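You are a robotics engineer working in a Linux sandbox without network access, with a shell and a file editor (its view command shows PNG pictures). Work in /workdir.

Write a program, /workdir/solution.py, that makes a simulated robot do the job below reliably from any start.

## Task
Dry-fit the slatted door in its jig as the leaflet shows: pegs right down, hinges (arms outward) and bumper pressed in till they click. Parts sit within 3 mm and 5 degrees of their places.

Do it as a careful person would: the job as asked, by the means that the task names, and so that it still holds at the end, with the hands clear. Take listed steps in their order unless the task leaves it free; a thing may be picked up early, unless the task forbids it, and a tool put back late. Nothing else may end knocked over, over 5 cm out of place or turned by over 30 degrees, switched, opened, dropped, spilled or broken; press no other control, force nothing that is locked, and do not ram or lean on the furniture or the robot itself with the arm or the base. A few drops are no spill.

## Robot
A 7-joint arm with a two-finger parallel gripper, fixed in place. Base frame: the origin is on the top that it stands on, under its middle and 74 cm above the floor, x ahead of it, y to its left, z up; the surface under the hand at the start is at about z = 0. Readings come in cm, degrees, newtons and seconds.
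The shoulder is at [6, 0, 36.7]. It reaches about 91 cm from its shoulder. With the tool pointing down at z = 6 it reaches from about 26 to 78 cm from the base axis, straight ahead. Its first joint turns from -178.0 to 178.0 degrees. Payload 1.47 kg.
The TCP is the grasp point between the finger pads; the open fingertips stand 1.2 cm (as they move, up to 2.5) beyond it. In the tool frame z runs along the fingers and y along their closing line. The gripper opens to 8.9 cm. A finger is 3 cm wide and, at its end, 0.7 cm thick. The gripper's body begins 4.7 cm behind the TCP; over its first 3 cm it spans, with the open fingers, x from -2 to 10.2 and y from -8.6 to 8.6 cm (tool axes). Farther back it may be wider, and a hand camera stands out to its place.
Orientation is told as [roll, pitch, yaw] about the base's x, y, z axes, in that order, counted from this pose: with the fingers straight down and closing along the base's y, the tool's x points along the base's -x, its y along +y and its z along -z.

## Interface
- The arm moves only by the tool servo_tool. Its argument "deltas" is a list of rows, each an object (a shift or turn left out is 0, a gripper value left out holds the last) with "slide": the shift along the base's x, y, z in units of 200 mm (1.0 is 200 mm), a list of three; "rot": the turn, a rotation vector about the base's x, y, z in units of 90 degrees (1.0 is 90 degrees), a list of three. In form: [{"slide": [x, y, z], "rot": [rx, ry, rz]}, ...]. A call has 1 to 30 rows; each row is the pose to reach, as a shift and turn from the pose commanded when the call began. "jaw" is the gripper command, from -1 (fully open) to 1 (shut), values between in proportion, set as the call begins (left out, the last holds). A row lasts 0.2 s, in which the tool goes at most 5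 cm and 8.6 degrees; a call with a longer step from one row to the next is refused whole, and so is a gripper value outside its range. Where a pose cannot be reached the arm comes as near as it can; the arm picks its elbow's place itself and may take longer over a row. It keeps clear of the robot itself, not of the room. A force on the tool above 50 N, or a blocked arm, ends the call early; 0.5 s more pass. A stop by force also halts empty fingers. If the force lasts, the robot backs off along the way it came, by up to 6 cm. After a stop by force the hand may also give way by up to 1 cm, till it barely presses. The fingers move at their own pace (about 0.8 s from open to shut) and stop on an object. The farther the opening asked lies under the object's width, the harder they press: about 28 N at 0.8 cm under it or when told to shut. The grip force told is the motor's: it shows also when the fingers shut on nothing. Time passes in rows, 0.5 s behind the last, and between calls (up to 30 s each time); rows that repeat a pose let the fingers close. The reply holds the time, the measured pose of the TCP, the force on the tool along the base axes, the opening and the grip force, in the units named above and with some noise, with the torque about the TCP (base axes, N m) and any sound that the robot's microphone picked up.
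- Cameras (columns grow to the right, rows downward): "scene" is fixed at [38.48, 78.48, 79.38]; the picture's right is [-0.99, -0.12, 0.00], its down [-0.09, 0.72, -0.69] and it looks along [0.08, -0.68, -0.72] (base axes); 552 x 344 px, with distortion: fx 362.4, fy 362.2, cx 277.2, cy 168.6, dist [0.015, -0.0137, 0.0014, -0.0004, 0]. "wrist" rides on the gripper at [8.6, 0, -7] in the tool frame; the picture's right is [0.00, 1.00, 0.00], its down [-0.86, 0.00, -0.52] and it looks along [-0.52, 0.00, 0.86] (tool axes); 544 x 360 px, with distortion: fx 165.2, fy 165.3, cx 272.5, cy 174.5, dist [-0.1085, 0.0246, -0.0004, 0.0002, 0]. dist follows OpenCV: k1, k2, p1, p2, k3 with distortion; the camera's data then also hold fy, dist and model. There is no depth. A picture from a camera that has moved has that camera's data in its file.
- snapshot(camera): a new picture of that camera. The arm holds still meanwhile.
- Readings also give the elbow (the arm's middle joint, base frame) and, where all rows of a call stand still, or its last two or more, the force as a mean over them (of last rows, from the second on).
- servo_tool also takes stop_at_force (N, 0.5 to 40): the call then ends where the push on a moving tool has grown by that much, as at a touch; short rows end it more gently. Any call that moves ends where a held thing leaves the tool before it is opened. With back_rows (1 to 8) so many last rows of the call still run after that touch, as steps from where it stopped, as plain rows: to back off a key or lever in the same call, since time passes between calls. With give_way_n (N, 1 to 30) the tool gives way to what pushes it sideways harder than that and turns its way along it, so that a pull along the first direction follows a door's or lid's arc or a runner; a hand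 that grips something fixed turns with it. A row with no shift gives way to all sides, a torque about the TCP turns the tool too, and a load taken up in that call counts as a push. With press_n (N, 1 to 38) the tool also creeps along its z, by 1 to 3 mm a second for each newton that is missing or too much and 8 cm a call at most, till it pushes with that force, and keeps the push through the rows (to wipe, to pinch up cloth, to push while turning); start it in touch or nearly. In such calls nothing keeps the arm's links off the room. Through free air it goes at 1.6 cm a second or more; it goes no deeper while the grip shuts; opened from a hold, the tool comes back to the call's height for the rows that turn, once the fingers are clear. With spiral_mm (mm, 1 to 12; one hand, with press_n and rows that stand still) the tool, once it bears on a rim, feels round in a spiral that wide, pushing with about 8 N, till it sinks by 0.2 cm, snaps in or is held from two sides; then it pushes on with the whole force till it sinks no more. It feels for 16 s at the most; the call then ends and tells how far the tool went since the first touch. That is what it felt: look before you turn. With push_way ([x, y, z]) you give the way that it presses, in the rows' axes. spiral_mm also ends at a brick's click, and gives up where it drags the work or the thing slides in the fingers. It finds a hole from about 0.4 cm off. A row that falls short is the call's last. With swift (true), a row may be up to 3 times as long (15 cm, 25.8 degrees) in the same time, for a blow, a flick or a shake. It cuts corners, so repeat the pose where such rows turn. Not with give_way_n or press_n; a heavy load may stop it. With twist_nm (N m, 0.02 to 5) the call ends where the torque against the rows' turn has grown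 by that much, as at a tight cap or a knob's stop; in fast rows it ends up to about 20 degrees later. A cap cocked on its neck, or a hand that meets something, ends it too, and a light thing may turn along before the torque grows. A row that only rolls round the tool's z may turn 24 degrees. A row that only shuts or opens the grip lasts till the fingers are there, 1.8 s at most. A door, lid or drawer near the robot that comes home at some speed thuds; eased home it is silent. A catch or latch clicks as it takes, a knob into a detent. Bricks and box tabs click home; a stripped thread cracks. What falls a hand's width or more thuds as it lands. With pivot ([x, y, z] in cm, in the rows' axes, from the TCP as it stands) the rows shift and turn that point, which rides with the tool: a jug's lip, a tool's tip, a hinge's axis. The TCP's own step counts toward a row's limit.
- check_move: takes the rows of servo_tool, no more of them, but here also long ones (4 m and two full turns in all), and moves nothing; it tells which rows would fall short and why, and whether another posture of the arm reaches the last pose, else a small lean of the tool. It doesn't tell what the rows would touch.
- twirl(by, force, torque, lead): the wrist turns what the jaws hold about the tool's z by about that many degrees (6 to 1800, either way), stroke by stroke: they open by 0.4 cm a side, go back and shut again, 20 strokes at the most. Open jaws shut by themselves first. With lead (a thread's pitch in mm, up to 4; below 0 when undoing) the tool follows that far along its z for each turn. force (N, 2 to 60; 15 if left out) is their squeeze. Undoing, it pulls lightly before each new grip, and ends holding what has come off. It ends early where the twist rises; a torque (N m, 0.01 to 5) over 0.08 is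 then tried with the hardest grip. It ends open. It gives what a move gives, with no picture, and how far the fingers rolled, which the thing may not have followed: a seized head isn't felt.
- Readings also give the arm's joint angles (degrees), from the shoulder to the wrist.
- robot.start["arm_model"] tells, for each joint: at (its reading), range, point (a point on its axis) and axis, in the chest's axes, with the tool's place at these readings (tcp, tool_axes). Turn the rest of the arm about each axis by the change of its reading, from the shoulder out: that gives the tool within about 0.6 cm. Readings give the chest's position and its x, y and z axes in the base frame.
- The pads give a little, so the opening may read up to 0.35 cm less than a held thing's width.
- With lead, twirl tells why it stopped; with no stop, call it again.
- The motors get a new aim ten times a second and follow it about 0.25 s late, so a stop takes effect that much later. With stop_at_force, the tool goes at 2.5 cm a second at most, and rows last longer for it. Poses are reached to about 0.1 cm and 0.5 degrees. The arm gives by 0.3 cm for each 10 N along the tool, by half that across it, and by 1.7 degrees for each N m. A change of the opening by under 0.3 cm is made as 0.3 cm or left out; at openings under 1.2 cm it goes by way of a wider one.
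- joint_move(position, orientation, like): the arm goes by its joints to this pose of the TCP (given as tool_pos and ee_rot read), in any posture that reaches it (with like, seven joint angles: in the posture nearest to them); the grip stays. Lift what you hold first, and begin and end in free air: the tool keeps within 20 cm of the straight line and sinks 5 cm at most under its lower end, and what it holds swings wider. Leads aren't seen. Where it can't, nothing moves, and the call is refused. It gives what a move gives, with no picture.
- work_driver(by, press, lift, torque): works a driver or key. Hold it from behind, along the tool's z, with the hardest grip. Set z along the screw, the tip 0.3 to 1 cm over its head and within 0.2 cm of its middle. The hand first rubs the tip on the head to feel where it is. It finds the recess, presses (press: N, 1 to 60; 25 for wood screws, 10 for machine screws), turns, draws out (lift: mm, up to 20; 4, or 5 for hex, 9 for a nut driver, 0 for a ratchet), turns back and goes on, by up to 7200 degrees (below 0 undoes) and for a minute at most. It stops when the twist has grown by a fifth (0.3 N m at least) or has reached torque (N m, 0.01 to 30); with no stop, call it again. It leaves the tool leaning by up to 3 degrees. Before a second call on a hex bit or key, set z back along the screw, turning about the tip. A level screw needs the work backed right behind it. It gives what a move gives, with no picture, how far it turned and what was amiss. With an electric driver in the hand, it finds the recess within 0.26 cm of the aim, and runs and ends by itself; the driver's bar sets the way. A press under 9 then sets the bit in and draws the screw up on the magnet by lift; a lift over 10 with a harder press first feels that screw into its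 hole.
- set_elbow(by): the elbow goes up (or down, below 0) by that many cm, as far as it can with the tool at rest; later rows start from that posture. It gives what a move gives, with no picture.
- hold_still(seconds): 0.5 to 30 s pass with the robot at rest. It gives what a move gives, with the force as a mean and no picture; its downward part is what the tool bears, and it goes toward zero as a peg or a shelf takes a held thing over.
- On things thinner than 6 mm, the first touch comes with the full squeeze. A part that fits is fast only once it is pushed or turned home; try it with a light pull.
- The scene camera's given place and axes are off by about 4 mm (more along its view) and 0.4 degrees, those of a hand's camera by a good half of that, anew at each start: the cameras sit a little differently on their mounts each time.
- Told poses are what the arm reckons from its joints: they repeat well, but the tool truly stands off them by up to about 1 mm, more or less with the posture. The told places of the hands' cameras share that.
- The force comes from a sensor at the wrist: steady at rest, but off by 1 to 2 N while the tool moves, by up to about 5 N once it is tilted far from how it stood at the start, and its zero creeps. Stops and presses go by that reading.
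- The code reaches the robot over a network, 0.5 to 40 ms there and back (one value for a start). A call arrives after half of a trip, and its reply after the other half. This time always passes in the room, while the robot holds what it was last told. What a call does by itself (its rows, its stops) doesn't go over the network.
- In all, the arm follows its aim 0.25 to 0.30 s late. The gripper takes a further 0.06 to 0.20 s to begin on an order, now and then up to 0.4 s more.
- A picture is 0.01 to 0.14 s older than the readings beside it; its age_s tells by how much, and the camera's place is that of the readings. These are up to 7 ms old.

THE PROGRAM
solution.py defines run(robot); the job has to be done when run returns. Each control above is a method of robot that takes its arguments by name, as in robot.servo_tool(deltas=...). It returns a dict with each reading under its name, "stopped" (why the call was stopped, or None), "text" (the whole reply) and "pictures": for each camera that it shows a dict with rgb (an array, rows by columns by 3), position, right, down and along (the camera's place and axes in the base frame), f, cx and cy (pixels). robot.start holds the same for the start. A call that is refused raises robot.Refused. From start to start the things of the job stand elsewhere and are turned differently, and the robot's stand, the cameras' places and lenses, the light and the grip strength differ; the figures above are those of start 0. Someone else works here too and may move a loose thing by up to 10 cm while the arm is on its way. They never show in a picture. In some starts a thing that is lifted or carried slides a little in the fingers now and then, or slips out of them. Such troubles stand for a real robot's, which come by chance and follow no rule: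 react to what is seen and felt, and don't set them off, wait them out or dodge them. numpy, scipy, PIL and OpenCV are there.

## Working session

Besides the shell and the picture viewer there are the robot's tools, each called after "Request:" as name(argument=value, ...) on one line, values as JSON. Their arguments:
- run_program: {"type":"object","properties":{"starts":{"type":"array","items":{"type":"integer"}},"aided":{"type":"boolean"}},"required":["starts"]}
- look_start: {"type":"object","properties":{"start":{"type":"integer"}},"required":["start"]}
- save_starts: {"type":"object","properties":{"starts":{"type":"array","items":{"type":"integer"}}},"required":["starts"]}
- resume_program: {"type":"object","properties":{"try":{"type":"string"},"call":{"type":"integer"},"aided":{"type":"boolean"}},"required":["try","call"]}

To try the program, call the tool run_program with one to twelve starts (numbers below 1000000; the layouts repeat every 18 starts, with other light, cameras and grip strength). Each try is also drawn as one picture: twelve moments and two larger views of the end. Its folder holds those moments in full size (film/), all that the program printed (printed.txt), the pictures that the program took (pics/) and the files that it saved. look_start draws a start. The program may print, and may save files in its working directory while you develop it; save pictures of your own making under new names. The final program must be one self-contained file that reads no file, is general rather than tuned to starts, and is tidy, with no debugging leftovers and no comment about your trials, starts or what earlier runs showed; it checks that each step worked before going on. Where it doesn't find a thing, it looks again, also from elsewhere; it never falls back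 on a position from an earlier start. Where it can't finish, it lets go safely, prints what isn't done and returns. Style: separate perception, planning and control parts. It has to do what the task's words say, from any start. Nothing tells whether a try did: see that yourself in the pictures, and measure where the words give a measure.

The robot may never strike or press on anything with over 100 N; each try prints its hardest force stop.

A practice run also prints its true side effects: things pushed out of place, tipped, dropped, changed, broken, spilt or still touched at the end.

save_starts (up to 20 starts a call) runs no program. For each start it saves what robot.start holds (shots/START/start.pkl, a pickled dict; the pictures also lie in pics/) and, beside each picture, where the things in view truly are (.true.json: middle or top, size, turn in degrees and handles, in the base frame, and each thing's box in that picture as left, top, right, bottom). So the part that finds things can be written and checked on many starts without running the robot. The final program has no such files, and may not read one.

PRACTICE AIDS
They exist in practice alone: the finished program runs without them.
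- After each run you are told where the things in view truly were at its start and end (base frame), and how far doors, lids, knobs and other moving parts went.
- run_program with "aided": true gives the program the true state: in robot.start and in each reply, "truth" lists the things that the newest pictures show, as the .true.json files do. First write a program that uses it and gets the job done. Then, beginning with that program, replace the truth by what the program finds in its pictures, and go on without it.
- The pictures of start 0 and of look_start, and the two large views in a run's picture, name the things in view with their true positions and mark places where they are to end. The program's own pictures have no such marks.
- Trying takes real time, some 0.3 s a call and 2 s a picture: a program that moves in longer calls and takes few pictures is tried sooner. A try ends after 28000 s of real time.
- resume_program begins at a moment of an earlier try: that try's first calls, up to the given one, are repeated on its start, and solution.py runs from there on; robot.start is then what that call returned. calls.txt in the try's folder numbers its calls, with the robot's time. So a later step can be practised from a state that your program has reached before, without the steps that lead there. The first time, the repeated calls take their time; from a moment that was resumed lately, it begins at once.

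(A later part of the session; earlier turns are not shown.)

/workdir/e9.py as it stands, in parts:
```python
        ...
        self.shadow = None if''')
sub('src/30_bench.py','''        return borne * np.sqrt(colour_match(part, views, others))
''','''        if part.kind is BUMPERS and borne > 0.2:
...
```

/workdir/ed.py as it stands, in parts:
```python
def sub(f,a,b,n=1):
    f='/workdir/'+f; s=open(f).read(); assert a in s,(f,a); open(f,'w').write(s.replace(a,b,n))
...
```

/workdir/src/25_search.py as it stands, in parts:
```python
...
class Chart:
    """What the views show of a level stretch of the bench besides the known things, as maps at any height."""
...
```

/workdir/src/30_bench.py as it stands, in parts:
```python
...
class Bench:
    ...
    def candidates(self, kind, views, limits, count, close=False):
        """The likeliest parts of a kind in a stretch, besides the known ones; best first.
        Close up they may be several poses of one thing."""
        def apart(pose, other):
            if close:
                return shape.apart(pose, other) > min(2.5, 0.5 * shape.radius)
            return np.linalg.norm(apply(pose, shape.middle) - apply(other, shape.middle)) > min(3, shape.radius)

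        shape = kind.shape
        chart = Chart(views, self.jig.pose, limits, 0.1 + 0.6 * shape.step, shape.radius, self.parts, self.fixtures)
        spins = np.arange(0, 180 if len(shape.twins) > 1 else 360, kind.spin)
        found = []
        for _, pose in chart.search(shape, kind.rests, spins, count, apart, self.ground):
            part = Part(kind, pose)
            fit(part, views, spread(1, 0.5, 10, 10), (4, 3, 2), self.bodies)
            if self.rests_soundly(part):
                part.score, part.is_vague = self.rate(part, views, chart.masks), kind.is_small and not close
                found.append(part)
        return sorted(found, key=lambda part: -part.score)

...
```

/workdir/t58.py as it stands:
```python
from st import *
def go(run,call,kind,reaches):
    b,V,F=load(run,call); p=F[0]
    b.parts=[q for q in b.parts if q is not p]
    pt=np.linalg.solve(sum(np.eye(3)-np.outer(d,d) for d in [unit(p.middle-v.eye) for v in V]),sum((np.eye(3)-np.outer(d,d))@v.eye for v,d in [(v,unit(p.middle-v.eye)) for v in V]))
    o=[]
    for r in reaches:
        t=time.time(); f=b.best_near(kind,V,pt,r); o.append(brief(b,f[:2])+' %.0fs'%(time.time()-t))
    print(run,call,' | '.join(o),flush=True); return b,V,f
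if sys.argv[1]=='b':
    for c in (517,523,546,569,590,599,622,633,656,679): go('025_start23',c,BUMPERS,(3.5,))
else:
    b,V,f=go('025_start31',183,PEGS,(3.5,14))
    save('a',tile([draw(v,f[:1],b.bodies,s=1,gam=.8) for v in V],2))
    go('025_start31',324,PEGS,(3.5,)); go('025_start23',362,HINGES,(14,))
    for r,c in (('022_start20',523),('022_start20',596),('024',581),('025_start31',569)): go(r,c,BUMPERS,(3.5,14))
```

```bash
cd /workdir && cat src/20_view.py src/12_parts.py
```

```text
# ======================================================================================
# Perception: pictures, and fitting shapes to their edges
# ======================================================================================

class Mount:
    """How a camera truly sits, relative to its told pose, and the tint in which it shows grey."""

    def __init__(self):
        self.pose, self.grey = np.eye(4), np.array([0.02, -0.06])


def camera_pose(picture):
    return frame(picture["right"], picture["along"], picture["position"])


def hand_shadow(opening):
    """A solid that covers the hand as its own camera sees it."""
    tip, half = finger_reach(opening), opening / 2
    boxes = [(-4, 3.9, -9, 9, -14, -5.4)]
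    for side in (-1, 1):
        boxes += [(-1.65, 1.65, side * (half - 0.08), side * (half + 0.85), tip - 4.5, tip + 0.15),
                  (-1.2, 1.2, side * half, side * (half + 1.45), tip - 4.5, tip - 0.6),
                  (-2, 2, side * min(half - 0.1, 1.5), side * (half + 2.2), -9, tip - 4.6),
                  (-2, 2, side * (half - 0.1), side * (half + 2.2), -9, tip - 3.5),
                  (-2, 2, side * half, side * 9, -9, tip - 4.6)]
    return Solid(boxes)


class View:
    """A picture with its camera. tool and opening are given for the camera on the hand.
    drift takes the poses that the arm reckoned for this picture to where they truly were."""

    def __init__(self, picture, mount, tool=None, opening=None):
        self.rgb, self.mount, self.tool, self.drift = picture["rgb"], mount, tool, np.eye(4)
        self.told = camera_pose(picture)
        self.focal = np.array([picture["f"], picture.get("fy", picture["f"])])
        self.centre = np.array([picture["cx"], picture["cy"]])
        self.lens = np.array(picture.get("dist", np.zeros(5)), float)
        self.smooth = cv2.GaussianBlur(self.rgb.astype(np.float32), (0, 0), 0.7)
        self.slopes = [cv2.Sobel(self.smooth, -1, i, 1 - i, scale=1 / 8) for i in (1, 0)]
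        self.light = cv2.GaussianBlur(self.smooth.mean(2), (0, 0), 2.5) + 40
        self.brightness = float(np.median(self.rgb[::4, ::4]))
        self.shadow = None if tool is None else hand_shadow(opening)

    @property
    def hand(self):
        return self.shadow and Body(self.shadow, self.drift @ self.tool)

    @property
    def pose(self):
        return self.drift @ self.told @ self.mount.pose

    @property
    def eye(self):
        return self.pose[:3, 3]

    def pixels_of_local(self, local):
        depth = np.maximum(local[..., 2], 1e-3)
        x, y = local[..., 0] / depth, local[..., 1] / depth
        k1, k2, p1, p2, k3 = self.lens
        r2 = np.minimum(x * x + y * y, 50)
        gain = 1 + r2 * (k1 + r2 * (k2 + r2 * k3))
        bent = np.stack([x * gain + 2 * p1 * x * y + p2 * (r2 + 2 * x * x),
                         y * gain + p1 * (r2 + 2 * y * y) + 2 * p2 * x * y], -1)
        return bent * self.focal + self.centre

    def pixels(self, points):
        return self.pixels_of_local(apply(inverse(self.pose), points))

    def inside(self, pixels, margin=4):
        return ((pixels > margin) & (pixels < np.array(self.rgb.shape[1::-1]) - 1 - margin)).all(-1)

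    def clear(self, parts=(), fixtures=()):
        """The mask of the pixels that show neither the hand, nor the parts, nor the fixtures' edges."""
        mask = np.zeros(self.rgb.shape[:2], np.uint8)
        mask[2:-2, 2:-2] = 1
        clouds = [apply(self.hand.pose, box_points(box, 1.5)) for box in self.shadow.boxes] if self.hand else []
        for part in parts:
            points = apply(part.pose, part.shape.points + 0.1 * part.shape.out)
            rank = np.argsort(part.shape.points[:, np.argmax(part.shape.high - part.shape.low)])
            clouds += [points[rank[int(a * len(rank)):int((a + 0.4) * len(rank))]] for a in (0, 0.2, 0.4, 0.6)]
        for cloud in clouds:
            local = apply(inverse(self.pose), cloud)
            pixels = self.pixels_of_local(local[local[:, 2] > 0.4 * np.linalg.norm(local, axis=1)])
            if len(pixels):
                cv2.fillConvexPoly(mask, cv2.convexHull(np.round(pixels).astype(np.int32)), 0)
        for fixture in fixtures:
            points, pixels, normals, _ = self.outline(fixture)
            length = 0.6 * fixture.shape.step * self.focal[0] / np.linalg.norm(points - self.eye, axis=1)
            runs = normals[:, ::-1] * (1, -1) * length[:, None]
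            cv2.polylines(mask, np.round(np.stack([pixels - runs, pixels + runs], 1)).astype(np.int32), False, 0, 3)
        return mask

    def sees(self, points, others=()):
        """Whether the points are in the picture and behind neither the hand nor the others."""
        seen = self.inside(self.pixels(points))
        for body in ([self.hand] if self.hand else []) + list(others):
            if seen.any():
                seen[seen] = ~body.hides(points[seen], self.eye)
        return seen

    def outline(self, body, others=()):
        """The body's visible edge points, their pixels, the edges' normals there and how telling they are."""
        points, along, out, telling = body.shape.edges(apply(inverse(body.pose), self.eye))
        axes = body.pose[:3, :3].T
        points, along, out = apply(body.pose, points), along @ axes, out @ axes
        seen = self.sees(points + 0.06 * out, [other for other in others if other is not body])
        points, along, telling = points[seen], along[seen], telling[seen]
        pixels = self.pixels(points)
        run = self.pixels(points + 0.01 * along) - pixels
        across = np.linalg.norm(run, axis=1) > 0.002 * self.focal[0] / np.linalg.norm(points - self.eye, axis=1)
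        return points[across], pixels[across], unit(run[across, ::-1] * (1, -1)), telling[across]

    def contrast(self, pixels, normals, offsets):
        """The strength of edges across the normals, at these offsets from the pixels."""
        spots = (pixels[:, None] + offsets[:, None] * normals[:, None]).astype(np.float32)
        dx, dy = (cv2.remap(slope, spots, None, cv2.INTER_CUBIC) for slope in self.slopes)
        nx, ny = normals[:, 0, None, None], normals[:, 1, None, None]
        power = ((dx * nx + dy * ny) ** 2 - (dx * ny - dy * nx) ** 2).mean(-1)
        return np.sqrt(np.maximum(power, 0)) / cv2.remap(self.light, pixels[:, None].astype(np.float32), None,
                                                         cv2.INTER_LINEAR, borderMode=cv2.BORDER_REPLICATE)

    def nearest_edges(self, pixels, normals, reach):
        """The offset to the likeliest edge along each normal, and how clear it is (0 to 1)."""
        offsets = np.arange(-reach - 1, reach + 1.01, 0.5)
        strength = self.contrast(pixels, normals, offsets)
        inner = strength[:, 2:-2]
        peaks = (inner >= strength[:, 1:-3]) & (inner > strength[:, 3:-1])
        clear = inner ** 2 / (inner ** 2 + 0.025 ** 2)
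        best = (peaks * clear * np.sqrt(inner) * np.exp(-(offsets[2:-2] / reach) ** 2 * 1.5)).argmax(1)
        rows = np.arange(len(pixels))
        before, at, after = (strength[rows, best + k] for k in (0, 2, 4))
        fine = np.clip(0.5 * (before - after) / np.minimum(before - 2 * at + after, -1e-6), -0.5, 0.5)
        return offsets[best + 2] + fine, clear[rows, best] * peaks[rows, best]


def crowded(pixels, normals, span=3.5):
    """Marks edge points that have another edge running alongside, too close to tell apart."""
    marks = np.zeros(len(pixels), bool)
    i, j = cKDTree(pixels).query_pairs(span + 1, output_type="ndarray").T
    across = np.abs(((pixels[i] - pixels[j]) * normals[i]).sum(1))
    close = (np.abs((normals[i] * normals[j]).sum(1)) > 0.97) & (across > 0.6) & (across < span)
    marks[i[close]] = marks[j[close]] = True
    return marks


def measure_edges(view, body, others, reach):
    """Pairs the body's edges with the picture's: points in the body's frame, normals, targets, weights."""
    points, pixels, normals, telling = view.outline(body, others)
    if len(points) < 3:
        return None
    offsets, weights = view.nearest_edges(pixels, normals, reach)
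    weights = weights * np.where(crowded(pixels, normals), 0.15, 1.0) * (telling > 0)
    return apply(inverse(body.pose), points), normals, (pixels * normals).sum(1) + offsets, weights


def edge_errors(view, body, pairs):
    """The pairs' errors in pixels, with their derivatives by the body's and by the camera's steps."""
    points, normals, targets, _ = pairs
    points = apply(body.pose, points)
    local = apply(inverse(view.pose), points)
    at = (view.pixels_of_local(local + 1e-3 * np.r_[np.zeros((1, 3)), np.eye(3)][:, None]) * normals).sum(-1)
    slope = (at[1:] - at[0]).T / 1e-3
    world = slope @ view.pose[:3, :3].T
    return targets - at[0], np.c_[world, np.cross(points - body.place, world)], -np.c_[slope, np.cross(local, slope)]


def spread(across, up, tilt, spin):
    """The stiffness of a belief in a pose, from its deviations in cm and degrees."""
    return np.diag(1 / np.array([across, across, up, *np.radians([tilt, tilt, spin])]) ** 2)


def least_squares(terms, scale, stiffness, offset):
    """One robust step. terms are (errors, derivatives, weights); offset is the way gone from the belief."""
    normal, pull = stiffness.copy(), -stiffness @ offset
    for errors, rows, weights in terms:
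        weights = weights / (1 + (errors / scale) ** 2) ** 2 * min(1.0, 1 / scale) * 0.5
        normal += rows.T @ (rows * weights[:, None])
        pull += rows.T @ (errors * weights)
    return np.linalg.solve(normal, pull)


def fit(body, views, belief, reaches=(6, 3, 2), others=()):
    """Moves the body till its edges lie on those of the views."""
    start = body.pose
    for reach in reaches:
        found = [(view, measure_edges(view, body, others, reach)) for view in views]
        for scale in (0.6 * reach, 0.4 * reach, 0.3 * reach):
            terms = [(*edge_errors(view, body, pairs)[:2], pairs[3]) for view, pairs in found if pairs]
            body.pose = moved(body.pose, least_squares(terms, scale, belief, difference(body.pose, start)))


def register(view, landmarks, others):
    """Sets the view's drift so that it shows the landmarks where they are known to be."""
    reckoned, offset = view.told @ view.mount.pose, np.zeros(6)
    for reach in (3, 2):
        found = [(body, measure_edges(view, body, others, reach)) for body in landmarks]
        for scale in (0.5 * reach, 0.3 * reach):
            terms = [(*edge_errors(view, body, pairs)[::2], pairs[3]) for body, pairs in found if pairs]
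            offset += least_squares(terms, scale, spread(0.03, 0.03, 0.04, 0.04), offset)
            view.drift = reckoned @ twist(offset) @ inverse(reckoned)


def calibrate(mount, bodies, sightings, scales):
    """Moves the bodies and the mount to agree with the sightings: (view, body, pairs)."""
    starts = [body.pose for body in bodies] + [np.eye(4)]
    stiffness = block_diag(*[spread(2, 0.15, 0.15, 3)] * len(bodies), spread(0.3, 0.3, 0.3, 0.3))
    for scale in scales:
        terms = []
        for view, body, pairs in sightings:
            if pairs:
                errors, by_body, by_mount = edge_errors(view, body, pairs)
                rows = np.zeros((len(errors), len(starts), 6))
                rows[:, bodies.index(body)], rows[:, -1] = by_body, by_mount
                terms.append((errors, rows.reshape(len(errors), -1), pairs[3]))
        offset = np.concatenate([difference(each.pose, start) for each, start in zip([*bodies, mount], starts)])
        *steps, mount_step = least_squares(terms, scale, stiffness, offset).reshape(-1, 6)
        for body, step in zip(bodies, steps):
            body.pose = moved(body.pose, step)
        mount.pose = mount.pose @ twist(mount_step)


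def lengthwise(headings, weights):
    """Marks the edges that run about the commonest way."""
    commonest = np.degrees(np.angle(np.sum(weights * np.exp(2j * np.radians(headings))))) / 2
    return np.abs(wrap(2 * (headings - commonest))) < 60


def balanced(along, across):
    """One score from those of a shape's lengthwise and other edges: mere parallel lines get little."""
    return along ** 0.6 * across ** 0.4


def support(body, views, others=(), masks=None):
    """The share of the body's edges that the views bear out. Outside the masks an edge proves little."""
    totals, counts = np.zeros(2), np.ones(2)
    for k, view in enumerate(views):
        _, pixels, normals, telling = view.outline(body, others)
        if len(pixels) >= 3:
            offsets, clear = view.nearest_edges(pixels, normals, 2)
            borne = clear * np.exp(-(offsets / 1.3) ** 2)
            if masks:
                columns, rows = np.round(pixels).astype(int).T
                borne = np.where(masks[k][rows, columns], borne, 0.5 * borne)
            along = lengthwise(heading(normals.T), telling)
            groups = np.array([along, ~along]) * telling
            totals, counts = totals + groups @ borne, counts + groups.sum(1)
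    return balanced(*(totals / counts))


SLAT_ROWS = (-8.35, -4.175, 0.0, 4.175, 8.35)
HALF_TURN = turn(Z, 180)


def stile_shape(holes):
    """A stile with its notches toward +x and its laps open upward."""
    boxes = [(-2.5, 2.5, -16, 16, -0.9, -0.3), (-2.5, 1.5, -11.45, 11.45, -0.3, 0.9),
             (-2.5, 2.5, -16, -11.45, -0.3, 0), (-2.5, 2.5, 11.45, 16, -0.3, 0)]
    ends = np.r_[-11.45, np.add.outer(SLAT_ROWS, (-1.05, 1.05)).ravel(), 11.45]
    boxes += [(1.5, 2.5, a, b, -0.3, 0.9) for a, b in ends.reshape(-1, 2)]
    bores = [(0, y, 0.51, -2, 0) for y in (-13.75, 13.75)] + [(*hole, -0.3, 0.9) for hole in holes]
    return Shape(boxes, bores=bores,
                 paint=[("oak", np.r_[patch(-2, 1, -5, 5, 0.9, 1.5), patch(-1.5, 1.5, -15, 15, 0.3, 3)])])


def jig_shape():
    boxes = [(-14, 14, -18, 18, 0, 2), (-6.92, 6.92, -11.42, 11.42, 2, 2.58)]
    for x, y in itertools.product((-1, 1), repeat=2):
        boxes += [(12.08 * x, 13.62 * x, 8.45 * y, 15 * y, 2, 2.62), (4.45 * x, 11.5 * x, 16.08 * y, 17.58 * y, 2, 2.62)]
    fences = np.r_[patch(-12.85, -12.85, 9.5, 14, 2.6), patch(-10.5, -5.5, 16.8, 16.8, 2.6)]
    paint = [("red", fences), ("red", fences * (1, -1, 1)), ("grey", patch(-5, 5, -10, 10, 2.6, 4)),
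             ("fibre", np.r_[patch(-9.5, -9.5, -14, 14, 2, 3), patch(9.5, 9.5, -14, 14, 2, 3)])]
    return Shape(boxes, paint=paint, step=0.4, floor=0.1)


JIG = jig_shape()
HINGE_STILE = stile_shape([(-0.7, y, 1.32) for y in (-7.8, 7.8)])
BUMPER_STILE = stile_shape([(-0.6, 0, 0.52)])
RAIL = Shape([(-12, 12, -2.25, 2.25, 0, 0.9), (-6.95, 6.95, -2.25, 2.25, -0.9, 0)],
             bores=[(x, 0, 0.51, -2, 0.9) for x in (-9.5, 9.5)],
             paint=[("oak", patch(-11, 11, -1.4, 1.4, 0.9, 2))], twins=[HALF_TURN])
SLAT = Shape([(-7.95, 7.95, -1, 1, -0.58, 0.58)], paint=[("walnut", patch(-7.4, 7.4, -0.5, 0.5, 0.6))],
             twins=[HALF_TURN, turn(X, 180), turn(Y, 180)])
PEG = Shape(rounds=[(0, 0, 0.47, -1.8, 1.8)], paint=[("beech", np.outer(np.linspace(-0.3, 1.6, 6), Z))],
            twins=[turn(X, 180)], step=0.15)
HINGE = Shape([(0.48, 1.83, -2.28, 2.28, 0.02, 0.2), (-1.05, 0.18, -0.62, 0.62, 0.1, 5.03),
               (-1.42, -1.2, -1.54, 1.54, 2.78, 4.42)], [(0, 0, 1.2, -0.95, 0.12)],
              circles=[((1.13, y, 0.24), Z, 0.31) for y in (-1.73, 1.73)]
              + [((0.28, 0, z), X, 0.33) for z in (2.48, 4.26)],
              paint=[("steel", np.r_[patch(1.2, 1.2, -1.2, 1.2, 0.2, 0.6), [(-0.4, 0, z) for z in (1.5, 3, 4.5, 5)]])],
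              step=0.15)
BUMPER = Shape(rounds=[(0, 0, 0.78, 0.02, 0.98), (0, 0, 0.47, -0.9, 0.02)],
               paint=[("black", np.concatenate([patch(-0.3, 0.3, -0.3, 0.3, z, 0.3) for z in (0.35, 0.7)]
                                               + [patch(-0.1, 0.1, -0.1, 0.1, z, 0.2) for z in (-0.65, -0.5, -0.35)]))],
               step=0.12)
SLAT_BOARD = Shape([(-13, 13, -16, 16, 0, 1.2), (-12, 4, -6, -3, 1.2, 2.5), (-11, 12, -14.5, -8.5, 1.2, 2.5)],
                   bores=[(x, -4.5, 0.53, 1.2, 2.5) for x in (-10, -6, -2, 2)]
                   + [(x, -11.5, radius, 1.2, 2.5) for x, radius in ((-7.5, 1.35), (1.5, 1.35), (9, 0.55))],
                   paint=[("green", np.r_[patch(-12, 12, -7.2, -7.2, 1.2, 2), patch(6, 12, -6, -2, 1.2, 2)]),
                          ("fibre", np.r_[patch(-10, 11, -14, -9, 2.5, 3), patch(-11, 3, -5.5, -3.5, 2.5, 2)])],
                   step=0.4, floor=0.1)
FRAME_BOARD = Shape([(-15, 15, -17, 17, 0, 1.2)], paint=[("green", patch(-14, 14, -16, 16, 1.2, 4))],
                    twins=[HALF_TURN], step=0.4, floor=0.1)
ROBOT_STAND = Solid([(-16, 14, -13, 21.5, 6.5, 10)], [(6, 0, 6.5, 10, 44), (0, 0, 10, 0, 7), (-12, 16, 4, 10, 100)])


class Body:
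    """A shape at a pose."""

    def __init__(self, shape, pose):
        self.shape, self.pose = shape, pose

    @property
    def place(self):
        return self.pose[:3, 3]

    def distance(self, points, within=3.0):
        """Each point's distance from the body; told only roughly where it is over within."""
        local = apply(inverse(self.pose), points)
        result = np.maximum(self.shape.low - local, local - self.shape.high).max(1)
        near = result < within
        if near.any():
            result[near] = self.shape.distance(local[near])
        return result

    def hides(self, points, eye):
        back = inverse(self.pose)
        return self.shape.hides(apply(back, points), apply(back, eye))


def finger_reach(opening):
    """How far the fingertips stand beyond the TCP at this opening."""
    return float(np.interp(opening, (0, 1, 2, 3.5, 5, 6, 7, 8, 8.9),
                           (2.43, 2.49, 2.51, 2.46, 2.3, 2.12, 1.88, 1.56, 1.22)))
```

```bash
cd /workdir && cat src/50_plan.py src/48_grasps.py src/45_room.py; cat mk.py; cat lg.sh
```

```text
class Move:
    """A planned pick and place: the part taken as standing at stance, and set down at target."""

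    def __init__(self, part, grasp, stance, target, cost):
        self.part, self.grasp, self.stance, self.target, self.cost = part, grasp, stance, target, cost


class Planner:
    """Chooses where to look from, how to take a part, and which way to go."""

    def __init__(self, kinematics, bench):
        self.kinematics, self.bench = kinematics, bench
        self.failed_grasps = []

    def posture(self, tool):
        """The joints for a pose of the tool, if it is within reach and the arm keeps off everything."""
        joints = self.kinematics.posture(tool)
        if joints is None or self.bench.jig is None:
            return joints
        places = self.kinematics.chain(joints)[1][2:6]
        links = np.concatenate([np.linspace(a, b, 6) for a, b in zip(places, places[1:])])
        return joints if self.bench.room(links, self.bench.bodies).min() > 7 else None

    def lookout(self, point, height, now, earlier=()):
        """A pose of the tool that shows the point from about that high, unlike the earlier views."""
        options = []
        for facing, ahead, aside in itertools.product(range(0, 360, 30), (-0.1, 0.15, 0.45), either_way(0, 0.45, 0.9)):
            spun = turn(Z, heading(self.bench.jig.pose[:3, 0]) + facing)
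            ray = apply(spun, (ahead, aside, -1))
            cost = 3 * (ahead - 0.15) ** 2 + aside ** 2 + 0.25 * (1 + spun[:3, 0] @ now[:3, 0])
            for view in earlier:
                cost += 1.2 * np.exp(-(np.linalg.norm(unit(ray) - unit(point - view.eye)) / 0.4) ** 2)
                cost += 0.4 * max(0, -spun[:3, 0] @ view.tool[:3, 0]) ** 2
            for more in (0, 3, 7):
                tool = shift(*(point - (height + more) * ray)) @ spun @ FINGERS_DOWN @ shift(*-WRIST_CAMERA)
                options.append((cost + 0.15 * more, tool))
        hand = hand_points(FULLY_OPEN)
        for _, tool in sorted(options, key=lambda option: option[0]):
            if self.bench.room(apply(tool, hand)).min() > 1.5 and self.posture(tool) is not None:
                return tool
        return None

    def ascent(self, end, height):
        """Poses from an end of a path up to a height. Near the robot they first lead away from its stand."""
        rise, out = max(0, height - end[2, 3]), self.kinematics.outward(end[:3, 3])
        aside = min(rise, 3) * (np.linalg.norm(out) < 30)
        clear = shift(*(aside * (unit(out) + Z))) @ end
        return [clear, raised(clear, rise - aside)]

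    def path(self, joints, start, goal, goal_joints, opening, part=None):
        """Poses from start to goal: up, across as low as is safe, and down. part is in the hand."""
        points = hand_points(opening)
        if part:
            points = np.r_[points, apply(inverse(start) @ part.pose, part.shape.cloud)]
        lowest = min(start[2, 3], goal[2, 3])
        margin, floor = (1.0, 6.2 if self.bench.missing(HINGES) else 4.5) if part else (1.5, 9.5)
        for height in lowest + np.array([0, 1, 2, 3, 4.5, 6, 8, 11, 15, 20]):
            up, down = self.ascent(start, height), self.ascent(goal, height)[::-1]
            across = self.kinematics.route(joints, up[-1], down[0], goal_joints)
            swept = np.concatenate([apply(pose, points) for pose in [up[-1], *across]])
            if swept[:, 2].min() > floor and self.bench.room(swept, [part]).min() > margin:
                break
        return [*up, *across, down[1], goal]

    def _tightness(self, tool, grasp, part, at, least=0.08):
        """What it costs to come in or go out with the open hand around the part; None where there is no room."""
        fingers = finger_points(round(grasp.opening, 1))
        body = apply(tool, np.r_[HAND_BODY, fingers[fingers[:, 2] < -1.5]])
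        if body[:, 2].min() < 0.5 or not self.kinematics.spans(tool):
            return None
        near = np.r_[finger_points(round(grasp.width, 1)), fingers, fingers - 1.5 * Z, fingers - 3.5 * Z]
        room = self.bench.room(apply(tool, near[near[:, 2] > -4]), [part]).min()
        if room < least:
            return None
        far = min(self.bench.room(body, [part]).min(), Body(part.shape, at).distance(body).min())
        joints = self.posture(tool) if far > 0.5 else None
        if joints is None or self.posture(backed(tool, 5)) is None:
            return None
        return 2 * max(0, 0.3 - room) + 0.5 * max(0, 1.2 - far) + 0.03 * max(0, 15 - self.kinematics.slack(joints))

    def stances(self, part):
        """The poses that the part may be taken to stand at, with their costs."""
        if not part.shape.is_round:
            return [(part.pose, 0)]
        axis = part.pose[:3, 2]
        if lean(axis) < 25 or lean(axis) > 155:
            axis = axis * np.sign(axis[2]) if len(part.shape.twins) > 1 else axis
            upright = frame(self.bench.jig.pose[:3, 0], axis, part.place)
            return [(upright @ turn(Z, spin), 0) for spin in (0, 90, 45, 135)]
        return [(frame(-Z, axis, part.place) @ twin @ turn(Z, roll), abs(roll) / 20)
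                for twin in part.shape.twins for roll in either_way(0, 18, 36)]

    def move(self, part, grasps, targets, most_tilt=80, leads_on=None):
        """The cheapest way to bring the part to one of the targets (pose, cost), or None.
        leads_on tells, by a target's number, whether it is of any use."""
        best, tried = None, 0
        failed = [grasp for grasp in self.failed_grasps if grasp in grasps]
        ways = [(grasp.cost + cost + sum(map(grasp.is_like, failed)), grasp, stance)
                for grasp in grasps for stance, cost in self.stances(part)
                if lean(-(stance @ grasp.entry)[:3, 2]) < 70]
        downward, useful = np.array([target[2, :3] for target, _ in targets]), np.ones(len(targets), bool)
        for least, grasp, stance in sorted(ways, key=lambda way: way[0]):
            if tried > 24 or best and (least > best.cost or tried > 8):
                break
            tool = stance @ grasp.entry
            fitting = np.flatnonzero(useful & (-downward @ grasp.held[2, :3] > np.cos(np.radians(most_tilt))))
            taking = self._tightness(tool, grasp, part, stance) if len(fitting) else None
            if taking is None:
                continue
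            ends = sorted((targets[k][1] + self._strain(targets[k][0] @ inverse(grasp.held), tool), k) for k in fitting)
            for cost, k in ends[:16]:
                leaving = self._tightness(targets[k][0] @ inverse(grasp.held), grasp, part, targets[k][0])
                if leaving is not None and leads_on:
                    useful[k] = leads_on(k)
                if leaving is not None and useful[k]:
                    tried += 1
                    cost += least + taking + leaving
                    if not best or cost < best.cost:
                        best = Move(part, grasp, stance, targets[k][0], cost)
                    break
        return best

    def _strain(self, tool, before):
        """What a pose of the tool costs: fingers that point back at the robot, and turning on the way."""
        out = unit(self.kinematics.outward(tool[:3, 3]))
        return 0.5 * (np.linalg.norm(tool[:2, 2]) - tool[:3, 2] @ out) + gap(tool, before)[1] / 600

    def into_seat(self, part, seat):
        pose = seat.pose(self.bench.jig)
        if part.shape.is_round:
            targets = [(pose @ turn(Z, spin), 0.2 * (spin % 90 > 0)) for spin in range(0, 360, 45)]
        else:
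            targets = [(pose @ twin, 0) for twin in part.shape.twins if twin[2, 2] > 0]
        return self.move(part, FROM_ABOVE[part.kind], targets)

    def prod(self, spot, now, part):
        """The tool's pose for pressing the shut fingertips straight down on a spot of the part."""
        for pitch, spin in itertools.product((0, 10, 20), (0, 90, -90, 180, 45, -45, 135, -135)):
            tool = tool_pose(spot, heading(np.cross(Z, now[:3, 1])) + 180 + spin) @ shift(z=-finger_reach(0))
            out = self.kinematics.outward(spot)
            tool = shift(*spot) @ turn(np.cross(Z, out), pitch) @ shift(*-spot) @ tool
            if self.bench.room(apply(tool, hand_points(0)), [part]).min() > 0.3 and self.posture(tool) is not None:
                return tool
        return None

    def free_spots(self, part):
        """A few open places on the boards, well apart; those handiest for the arm come first."""
        spots, chosen = [], []
        disc = patch(-1, 1, -1, 1, 0, 0.25) * (part.shape.radius + 2.5)
        for board in self.bench.boards:
            for spot in apply(board.pose, patch(-7, 7, -9, 9, 1.2, 3.5)):
                if self.bench.room(spot + disc + Z, [part]).min() > 0.9:
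                    handy = abs(np.linalg.norm(self.kinematics.outward(spot)) - 48)
                    spots.append((handy + 0.2 * np.linalg.norm(spot - part.place), spot))
        for _, spot in sorted(spots, key=lambda entry: entry[0]):
            if all(np.linalg.norm(spot - other) > 10 for other in chosen):
                chosen.append(spot)
        return chosen[:3]

    def stand_up(self, part, spots):
        """A move that stands a lying part on its foot at one of the spots."""
        targets = [(shift(*spot) @ turn(Z, spin) @ part.kind.rests[0], 0.1 * rank)
                   for rank, spot in enumerate(spots) for spin in range(0, 360, 30)]
        return self.move(part, FROM_THE_SIDE[part.kind], targets, 66) if spots else None

    def lay_out(self, part, spots):
        """A move that lays a part at one of the spots, turned so that it can be stood up from there."""
        @functools.lru_cache(maxsize=None)
        def can_stand_up(number):
            lies, part.pose = part.pose, beds[number]
            sequel, part.pose = self.stand_up(part, spots), lies
            return sequel is not None

        beds = [shift(*spot) @ turn(Z, heading(self.kinematics.outward(spot)) + off) @ bed
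                for spot in spots for off in (90, -90, 45, -45, 135, -135) for bed in part.kind.beds]
        rolls = (UPRIGHT, HALF_TURN) if part.shape.is_round else (UPRIGHT,)
        targets = [(bed @ roll, 0.3 * rank / len(beds)) for rank, bed in enumerate(beds) for roll in rolls]
        return beds and self.move(part, FROM_THE_SIDE[part.kind], targets, 58, lambda k: can_stand_up(k // len(rolls)))

    def drag(self, part):
        """The tool's pose for pressing the shut fingertips on a far part, and the way to draw it nearer."""
        top = part.shape.high[2] * Z
        long = np.eye(3)[np.argmax(part.shape.high)]
        for pitch, along in itertools.product((0, 15, 25, 32, 40, 48), (0, 2.5, -2.5, 5, -5)):
            spot = apply(part.pose, top + along * long)
            out = self.kinematics.outward(spot)
            tool = tool_pose(spot, heading(-out), -pitch) @ shift(1.5 * (pitch > 0), 0, -finger_reach(0))
            way = -unit(out) * np.clip(np.linalg.norm(out) - 66, 5, 16)
            if self.posture(tool) is not None and self.posture(backed(tool, 3)) is not None:
                cloud = apply(part.pose, part.shape.cloud)
                others = [other for other in self.bench.parts if other is not part] + [self.bench.jig]
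                for share in (1, 0.75, 0.5, 0.3):
                    swept = np.concatenate([cloud + step * way for step in np.linspace(0.2, share, 5)])
                    if all(other.distance(swept).min() > 0.7 for other in others):
                        return tool, share * way
        return None


class Grasp:
    """A way to take a part: the tool comes to entry (in the part's frame) with that opening,
    and once it has shut to width the part stands at held (in the tool's frame)."""

    def __init__(self, entry, opening, held, width, cost):
        self.entry, self.opening, self.held, self.width, self.cost = entry, opening, held, width, cost

    def is_like(self, other):
        _, closing, way = (self.entry[:3, :3] * other.entry[:3, :3]).sum(0)
        return min(abs(closing), way) > 0.97 and gap(self.entry, other.entry)[0] < 1.5


def grasps_of(shape, closings, spots, pitches, depths, asides=(0,), rolls=(0,), spare=0.65):
    """Grasps whose fingertips go a depth past a spot, pitched about the closing line from the part's top
    (from its -x side, if they close on its ends) and set aside along their width.
    With a roll the fingers come askew about the part's z axis and turn the part as they shut."""
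    skin, grasps = shape.skin(0.7 * shape.step), []

    def between(tips, margin):
        local = apply(inverse(tips), skin)
        return local[(np.abs(local[:, 0]) < 1.5 + margin) & (local[:, 2] < margin)]

    def tool_at(tips, points, width):
        return tips @ shift(0, (points[:, 1].min() + points[:, 1].max()) / 2, -finger_reach(width))

    for closing, spot, pitch, depth, aside in itertools.product(closings, spots, pitches, depths, asides):
        way = apply(turn(closing, pitch), X if closing[2] else -Z)
        tips = frame(np.cross(closing, way), way, spot) @ shift(aside, 0, depth)
        sure, maybe = between(tips, -0.1), between(tips, 0.15)
        if len(sure) < 4 or np.ptp(maybe[:, 1]) - np.ptp(sure[:, 1]) > 0.1 or sure[:, 2].min() < -5:
            continue
        width = np.ptp(sure[:, 1])
        faces = [sure[np.abs(sure[:, 1] - side) < 0.05] for side in (sure[:, 1].min(), sure[:, 1].max())]
        bearing = min(np.ptp(face[:, ::2], axis=0).sum() for face in faces)
        cost = (2 / (0.2 + bearing) + 0.1 * np.linalg.norm((spot - shape.middle)[:2]) + 0.2 * abs(aside)
                + 0.025 * min(abs(pitch), 30))
        for roll, flip in itertools.product(rolls, (np.eye(4), HALF_TURN)):
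            askew = shift(*spot) @ turn(Z, roll) @ inverse(shift(*spot)) @ tips
            swept = between(askew, 0.15)
            grasps.append(Grasp(tool_at(askew, swept, width) @ flip, np.ptp(swept[:, 1]) + 2 * spare,
                                inverse(tool_at(tips, sure, width) @ flip), width, cost + 0.025 * abs(roll)))
    return grasps


def stile_grasps(shape):
    return grasps_of(shape, [X], [(0, y, 0.9) for y in either_way(0, 2.09, 4.18, 6.26)], either_way(0, 15), (0.95, 0.6))


FROM_ABOVE = {
    HINGE_STILES: stile_grasps(HINGE_STILE),
    BUMPER_STILES: stile_grasps(BUMPER_STILE),
    RAILS: grasps_of(RAIL, [Y], [(x, 0, 0.9) for x in either_way(0, 2, 4)], either_way(0, 15), (0.95, 0.6)),
    SLATS: grasps_of(SLAT, [Y], [(x, 0, 0.58) for x in either_way(0, 2.5, 4.8)], either_way(0, 15), (0.85, 0.5),
                     spare=0.55),
    PEGS: grasps_of(PEG, [Y], [(0, 0, 1.8)], either_way(0, 10, 20), (1.4, 1.0)),
    HINGES: grasps_of(HINGE, [X, Y], [(-0.5, 0, 5.03)], either_way(0, 15, 25), (2.1,)),
    BUMPERS: (grasps_of(BUMPER, [Y], [(0, 0, 0.98)], either_way(0, 10), (0.72, 0.5))
              + grasps_of(BUMPER, [Y], [(0, 0, 0.98)], either_way(22), (0.6, 0.45), either_way(1))),
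}
FROM_THE_SIDE = {
    PEGS: (grasps_of(PEG, [Y], [(0, 0, z) for z in (0, 0.8, 1.5)], either_way(30, 45, 60, 90), (-0.9, -0.6, -0.3, 0, 0.25))
           + grasps_of(PEG, [Z], [(0, 0, 0)], [0], (0.25, 0), either_way(0, 1.1))),
    HINGES: (grasps_of(HINGE, [X, Y], [(-0.45, 0, 3.6)], either_way(35, 45, 55, 65, 75, 90, 105),
                       (-0.75, -0.5, -0.25, 0.1, 0.5, 0.9), rolls=either_way(0, 12, 24), spare=0.5)
             + grasps_of(HINGE, [Z], [(0, 0, 0)], either_way(180, 168, 156, 144), (-0.45, -0.65), either_way(0, 0.8),
                         spare=0.5)),
    BUMPERS: (grasps_of(BUMPER, [Y], [(0, 0, 0.5)], either_way(26, 30), (0.18, 0.11, 0.04), either_way(0.8, 0.9))
              + grasps_of(BUMPER, [Y], [(0, 0, 0.5)], either_way(60, 75, 90, 105, 120, 135), (0.55, 0.35, 0.2),
                          either_way(0, 0.9, 1.4), spare=0.45)
              + grasps_of(BUMPER, [Z], [(0, 0, 0)], [0], (0.55, 0.3), either_way(0, 0.6, 1.1))),
}


FULLY_OPEN = 8.9
WRIST_CAMERA = np.array([8.6, 0, -7])
HAND_BODY = np.concatenate([box_points((-2.2, 2.2, -6, 6, -8, -4.7), 1.5), box_points((-3.9, 3.9, -6.4, 6.4, -16, -7.7), 2),
                            box_points((6.8, 10.3, -1.8, 1.8, -10, -5), 1.2), box_points((-6.8, -4, -2, 2, -15, -9.5), 2),
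                            box_points((-4.6, 4.6, -4.6, 4.6, -30, -16), 3.1)])


@functools.lru_cache(maxsize=None)
def finger_points(opening):
    """Points on the fingers and their links, in the tool's frame."""
    tip, half = finger_reach(opening), opening / 2
    one = np.concatenate([box_points((-1.5, 1.5, half, half + 0.7, tip - 3.6, tip), 0.6),
                          box_points((-1.1, 1.1, half + 0.7, half + 1.2, tip - 3.6, tip - 1.2), 0.8),
                          box_points((-1.9, 1.9, half + 0.4, half + 2.0, tip - 5.8, tip - 3.9), 1.3),
                          box_points((-2, 2, half, 5.6 + 0.34 * opening, -7.7, min(-4.7, tip - 6)), 1.4)])
    return np.r_[one, one * (1, -1, 1)]


def hand_points(opening):
    return np.r_[HAND_BODY, finger_points(opening)]


"""mk.py [run call] [python statements appended]"""
import sys,glob,pickle,base64
s=''.join(open(f).read() for f in sorted(glob.glob('/workdir/src/*.py')))+open('/workdir/x_dev.py').read()
a=sys.argv[1:]
if len(a)>1 and a[1].isdigit():
    st=pickle.load(open(glob.glob('/workdir/runs/%s*'%a[0])[0]+'/s%04d.pkl'%int(a[1]),'rb')); st['call']=int(a[1])
    s+='RESUME = %r\n'%base64.b64encode(pickle.dumps(st)).decode(); a=a[2:]
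s+='\n'.join(a)+'\n'
compile(s,'s','exec'); open('/workdir/solution.py','w').write(s)
#!/bin/sh
# brief log of a run
for d in /workdir/runs/$1*; do echo "== $d"; grep -v "  push \|last look\|gripped\|in hand\|lowered\|top at\|  home?\| MOVE\|^[0-9]*    \|elbow\| stock \| review \| jig \[\|^  \|^$" $d/log.txt | awk '/DONE/{printf "%s@%s ", $3,$1; n=1; next} /  spiral/{printf "(sp %s) ", $3; n=1; next} / inspect /{ if (++k<=14) {printf "[%s insp %s %s %s] ", $1,$3,$4,$5; n=1}; next} {if(n)print ""; n=0; print substr($0,1,110)}' | head -${2:-40}; echo; done
```

```bash
cd /workdir && nproc && (time python3 t58.py p) 2>&1 | tail -20
```

```text
2
025_start31 183 0.31(-9.6,-13.3,3.2 T30) 0.07(-12.6,-16.4,2.3 T97) 5s | 0.31(-9.6,-13.3,3.2 T30) 0.11(-2.7,-17.4,2.5 T91) 4s
025_start31 324 0.46(-11.4,-11.9,4.3 T90) 0.46(-11.8,-11.7,3.4 T91) 5s
025_start23 362 0.27(-43.1,11.0,2.2 T110) 4s
022_start20 523 0.59(39.4,-21.0,0.7 T85) 0.23(39.9,-21.1,0.8 T174) 1s | 0.33(39.7,-21.1,0.6 T162) 0.16(41.4,-21.0,0.8 T9) 6s
022_start20 596 0.84(18.2,0.6,2.1 T1) 0.43(18.1,0.6,2.3 T178) 1s | 0.84(18.2,0.6,2.1 T1) 0.16(5.8,2.2,3.6 T93) 2s
024 581 0.54(37.0,-20.8,0.7 T86) 0.53(37.0,-20.8,0.7 T87) 9s | 0.53(37.0,-20.8,0.7 T85) 0.16(49.1,-32.1,0.8 T90) 6s
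025_start31 569 0.61(37.0,-15.4,1.9 T93) 0.25(37.8,-15.8,1.9 T91) 1s | 0.36(37.4,-15.6,1.7 T179) 0.24(36.4,-15.2,1.6 T10) 6s

real	0m50.722s
user	0m49.920s
sys	0m0.216s
```

View /workdir/v/a.png

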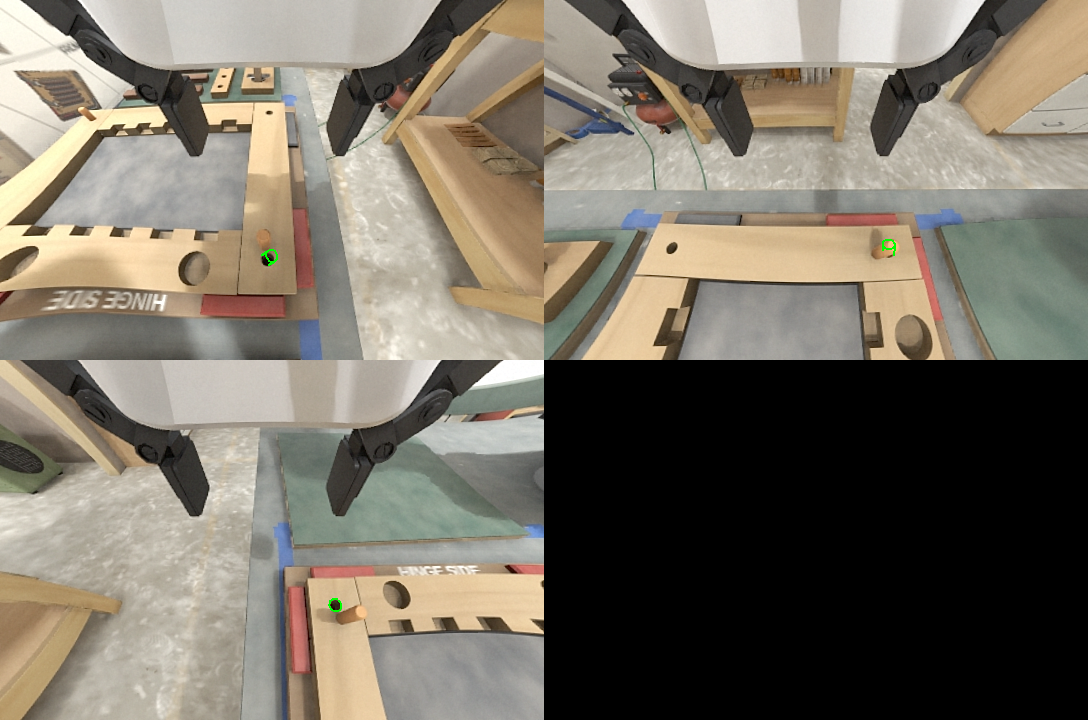

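```bash
cd /workdir && grep -n "" runs/025_start31/log.txt | awk -F: '{print}' | grep -E "^[0-9]+:(1[5-9][0-9]|2[0-9][0-9]) " | cut -c1-170 | head -60; cat dv.py
```

```text
63:150 in hand 0.37 [0.01 -0.00 0.00 | 0.0 -0.0 -0.0] drift 0.07 0.03 jig 0.41
64:152   lowered True [-0.04 0.05 0.08 | 0.0 -0.1 0.1] [ 0.2 -0.2  0.7] [0.01, 0.03, -0.02]
65:158   top at 0.14 True
66:159     push [ 0.01 -0.   -0.01] [-0.2  0.5  3.1] [0.0, 0.03, -0.03] []
67:160     push [ 0.    0.01 -0.02] [0.2 0.6 9. ] [0.02, 0.03, -0.03] []
68:161     push [ 0.    0.01 -0.02] [ 0.5 -0.2 11.7] [0.01, 0.1, -0.02] []
69:163 DONE 5 peg 314.3
70:163 MOVE peg 1.19 [28.09 -4.38 5.79 | 180.0 0.0 180.0]
71:166 last look peg 0.48 moved 0.04 0.0
72:169 gripped 0.96 of 0.94 [0.4  0.02 0.19] off 0.07 0.37
73:172 SETBACK the peg slipped out
74:183 inspect peg 0.16(-9.4,-13.7,3.8 T0) 0.10(-17.2,-14.7,0.6 T92) 0.07(-2.7,-17.4,2.5 T91) 0.04(-13.8,-15.2,3.2 T94) 0.04(-3.1,-16.5,4.0 T88) 0.04(-2.9,-16.6,3.9 T9)
75:183 MOVE peg 1.19 [32.10 -4.36 5.77 | 180.0 0.0 180.0]
76:187 last look peg 0.63 moved 0.03 0.0
77:190 gripped 0.96 of 0.94 [0.39 0.04 0.15] off 0.03 0.29
78:194 in hand 0.45 [0.01 0.00 0.00 | -0.0 -0.0 -0.0] drift 0.07 0.03 jig 0.64
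79:197   lowered True [0.13 0.12 2.63 | -0.2 0.2 -0.1] [0.2 1.1 3.1] [0.01, 0.08, -0.02]
80:198   spiral 1.84 [-0.01  2.19  7.5 ] stopped in row 5: it sank and bears again, or is h
81:200   slid? 0.43 0.51 [0.00 0.00 0.39 | 0.0 -12.0 -0.0]
82:200 in hand 0.43 [0.04 -0.00 0.01 | -0.0 -0.1 0.0] drift 0.06 0.02 jig 0.67
83:203   lowered True [0.26 0.44 2.37 | -0.6 0.5 0.2] [-0.1  0.3  0.4] [0.01, 0.06, -0.03]
84:204   spiral 1.79 [0.29 0.21 7.78] stopped in row 5: it sank and bears again, or is h
85:206   slid? 0.26 0.56 [0.02 0.00 0.40 | 0.0 -12.1 0.0]
86:206 in hand 0.26 [0.02 0.00 0.40 | 0.0 -12.1 0.0] drift 0.05 0.02 jig 0.57
87:208   lowered True [-0.41 0.15 1.88 | -0.2 -0.1 -0.1] [0.6 0.8 0.3] [-0.09, 0.09, -0.05]
88:209   spiral 1.17 [-0.59  0.74  7.38] None
89:221 review [0.61] [-0.11 -0.12 0.00 | -0.0 0.0 -0.0] 0.07
90:228 inspect peg 0.61(-10.8,-13.3,4.4 T96) 0.34(-11.6,-13.1,4.4 T89) 0.27(-12.3,-13.0,4.3 T7) 0.14(-12.4,-14.4,4.4 T99) 0.14(-12.5,-13.7,3.1 T98) 0.14(-10.1,-13.5,5.7 T
91:228 SETBACK the peg is not as it was seen
92:234 inspect peg 0.58(-16.5,-16.8,0.5 T90) 0.23(-17.0,-16.7,0.6 T92) 0.20(-9.5,-13.8,3.8 T0) 0.19(-17.9,-16.2,0.8 T100) 0.19(-17.9,-17.1,1.0 T97) 0.18(-15.4,-15.8,0.6 T
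93:234 TURN peg 4.15 [-16.48 -18.39 3.19 | 179.8 30.5 -88.0] [-42.72 -8.40 4.71 | 179.7 -60.1 -149.6]
94:237 last look peg 0.52 moved 0.16 0.3
95:240 gripped 0.91 of 0.94 [2.2  0.03 0.33] off 0.03 0.29
96:246 in hand 0.41 [-0.03 0.00 -0.01 | 0.0 -0.0 0.0] drift 0.00 0.00 jig 0.00
97:248   lowered True [-0.04 0.06 0.04 | -0.2 0.1 0.1] [ 0.8  2.  -1.1] [-0.35, -0.07, -0.22]
98:261 inspect peg 0.70(-44.9,-9.8,2.9 T0) 0.18(-45.4,-10.3,1.5 T88) 0.14(-45.2,-10.5,1.6 T87) 0.14(-45.5,-10.1,1.6 T94) 0.12(-45.8,-11.0,1.5 T92) 0.11(-43.9,-10.6,1.8 T9
99:261 MOVE peg 1.19 [-44.89 -9.79 5.88 | -180.0 -0.0 180.0]
100:265 last look peg 0.69 moved 0.05 0.0
101:268 gripped 0.91 of 0.94 [ 0.61 -0.16  0.38] off 0.04 0.13
102:271 in hand 0.40 [-0.01 0.00 -0.00 | 0.0 0.0 -0.0] drift 0.07 0.03 jig 0.59
103:274   lowered True [0.61 0.33 1.89 | -1.0 0.7 0.3] [-0.2  3.1  1.1] [0.12, 0.12, -0.06]
104:275   spiral 1.64 [ 0.14 -0.41  8.07] None
105:277   slid? 0.40 0.51 [0.18 -0.00 0.00 | -0.0 -6.0 0.0]
106:277 in hand 0.40 [-0.03 0.00 -0.01 | 0.0 0.1 -0.0] drift 0.07 0.03 jig 0.58
107:279   lowered True [-0.04 0.01 0.70 | 0.1 0.1 0.1] [0.5 0.  1.5] [0.0, 0.1, -0.02]
108:280   spiral 0.65 [-0.13  0.07  8.21] None
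109:286   top at 0.17 True
110:287     push [ 0.02  0.   -0.02] [-0.1 -0.1  3.1] [0.0, 0.12, -0.01] []
111:288     push [ 0.05  0.02 -0.03] [-0.7  0.1  7.7] [-0.02, 0.08, -0.02] []
112:289     push [ 0.02  0.01 -0.03] [-0.3 -1.   9.4] [0.03, 0.12, -0.02] []
113:290     push [ 0.03  0.01 -0.03] [-0.7 -0.1 11. ] [0.01, 0.05, -0.04] []
114:292 DONE 6 peg 631.8
115:299 review [0.57] [-0.17 -0.01 0.00 | -0.0 0.0 -0.2] 0.11
import glob,json,os,pickle,time,sys
import dl
from dl import save,loadpic
_src=''.join(open(f).read() for f in sorted(glob.glob('/workdir/src/*.py')))
exec(compile(_src,'src','exec'))
_s,_c=np.sin(np.radians(31.1)),np.cos(np.radians(31.1))
CAM0=frame((0,1,0),(-_s,0,_c),(8.6,0,-7))
def mkview(f,mount,opening=8.9):
    p=loadpic(f)
    if 'scene' in f: return View(p,mount)
    told=frame(p['right'],p['along'],p['position'])
    return View(p,mount,told@inverse(CAM0),opening)
def flat(x,y,z,yaw): return shift(x,y,z)@turn(Z,yaw)
def draw(view,bodies,others=(),s=3,box=None,flip=True,gam=0.8,cols=None):
    im=cv2.resize((255*(view.rgb/255.)**gam).astype(np.uint8),None,fx=s,fy=s,interpolation=cv2.INTER_CUBIC)
    for k,b in enumerate(bodies):
        _,px,_n,_t=view.outline(b,list(bodies)+list(others))
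        for u in ((px+.5)*s-.5).round().astype(int): im[u[1]:u[1]+2,u[0]:u[0]+2]=(cols[k] if cols else (0,255,0))
    if box is not None:
        c=view.pixels(np.array(box[0]))*s; h=int(box[1]*s)
        im=cv2.getRectSubPix(im,(2*h,2*h),tuple(np.clip(c,0,np.array(im.shape[1::-1])).round()))
    return im[::-1,::-1] if flip else im
def tile(ims,n):
    ims=list(ims)
    while len(ims)%n: ims.append(ims[0]*0)
    return np.vstack([np.hstack(ims[i:i+n]) for i in range(0,len(ims),n)])
def ps(p): return '[%.2f %.2f %.2f | %.2f %.2f %.2f]'%(*p[:3,3],*Rotation.from_matrix(p[:3,:3]).as_euler('xyz',degrees=True))
def offs(items,sym=(1,),nmin=25):
    G={}
    for b,Vs,B in items:
      for v in Vs:
        pr=measure_edges(v,b,B,3)
        if pr is None: continue
        e,J,_=edge_errors(v,b,pr); J=J[:,:3]@b.pose[:3,:3]
        d,idx=cKDTree(b.shape.points).query(pr[0])
        for dd,i,ee,j,w in zip(d,idx,e,J,pr[3]):
            a=b.shape.along[i]; p=b.shape.points[i]
            if w<0.3 or dd>1e-6 or np.abs(a).max()<0.9999 or abs(b.shape.out[i]).max()>0.99: continue
            ax=np.abs(a).argmax(); o=[k for k in range(3) if k!=ax]
            sg=np.array([np.sign(p[k]) if k in sym else 1 for k in o])
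            G.setdefault(('xyz'[ax],)+tuple(np.round(p[o]*sg,2)),[]).append(np.r_[j[o]*sg,ee])
    for k in sorted(G):
        A=np.array(G[k])
        if len(A)<nmin: continue
        w=np.ones(len(A))
        for _ in range(8):
            x=np.linalg.solve((A[:,:2].T*w)@A[:,:2]+np.eye(2)*50,(A[:,:2].T*w)@A[:,2]); r=A[:,2]-A[:,:2]@x; w=1/(1+(r/.7)**2)
        print('  %s(%.2f,%.2f)->(%.2f,%.2f) n%d'%(k[0],*k[1:],*(np.array(k[1:])+x),len(A)),end='')
    print()
```

```bash
cd /workdir && cat ed.py && python3 - <<'E'
from ed import *
sub('src/30_bench.py','''        chart = Chart(views, self.jig.pose, limits, 0.1 + 0.6 * shape.step, shape.radius, self.parts, self.fixtures)
''','''        door = [part for part in self.parts if part.seat and not part.kind.is_small]
        chart = Chart(views, self.jig.pose, limits, 0.1 + 0.6 * shape.step, shape.radius,
                      [part for part in self.parts if part not in door], self.fixtures + door)
''')
E
python3 t58.py p; grep -n "slipped" runs/*/log.txt | cut -c1-100
```

```text
def sub(f,a,b,n=1):
    f='/workdir/'+f; s=open(f).read(); assert a in s,(f,a); open(f,'w').write(s.replace(a,b,n))
def between(f,a,b,new):
    """replace from the start of a up to (not including) b"""
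    f='/workdir/'+f; s=open(f).read(); i=s.index(a); j=s.index(b,i+1) if b else len(s); open(f,'w').write(s[:i]+new+s[j:])
025_start31 183 0.62(-8.3,-13.5,5.8 T179) 0.48(-8.3,-13.5,3.8 T1) 4s | 0.48(-8.3,-13.5,5.7 T1) 0.16(-9.4,-13.7,3.8 T0) 1s
025_start31 324 0.47(-11.4,-11.9,4.3 T90) 0.47(-11.4,-11.9,4.3 T90) 4s
025_start23 362 0.27(-43.1,11.0,2.2 T110) 4s
022_start20 523 0.59(39.4,-21.0,0.7 T85) 0.23(39.9,-21.1,0.8 T174) 1s | 0.33(39.7,-21.1,0.6 T162) 0.16(41.4,-21.0,0.8 T9) 6s
022_start20 596 0.84(18.2,0.6,2.1 T1) 0.43(18.1,0.6,2.3 T178) 1s | 0.84(18.2,0.6,2.1 T1) 0.14(17.0,2.1,1.5 T90) 2s
024 581 0.54(37.0,-20.8,0.7 T86) 0.53(37.0,-20.8,0.7 T87) 9s | 0.53(37.0,-20.8,0.7 T85) 0.16(49.1,-32.1,0.8 T90) 6s
025_start31 569 0.61(37.0,-15.4,1.9 T93) 0.25(37.8,-15.8,1.9 T91) 1s | 0.36(37.4,-15.6,1.7 T179) 0.24(36.4,-15.2,1.6 T10) 6s
runs/018_start20/log.txt:48:112 SETBACK the peg slipped out
runs/022_start20/log.txt:133:285 SETBACK the slat slipped out
runs/022_start20/log.txt:242:586 SETBACK the bumper slipped out
runs/025_start31/log.txt:31:65 SETBACK the rail slipped out
runs/025_start31/log.txt:73:172 SETBACK the peg slipped out
```

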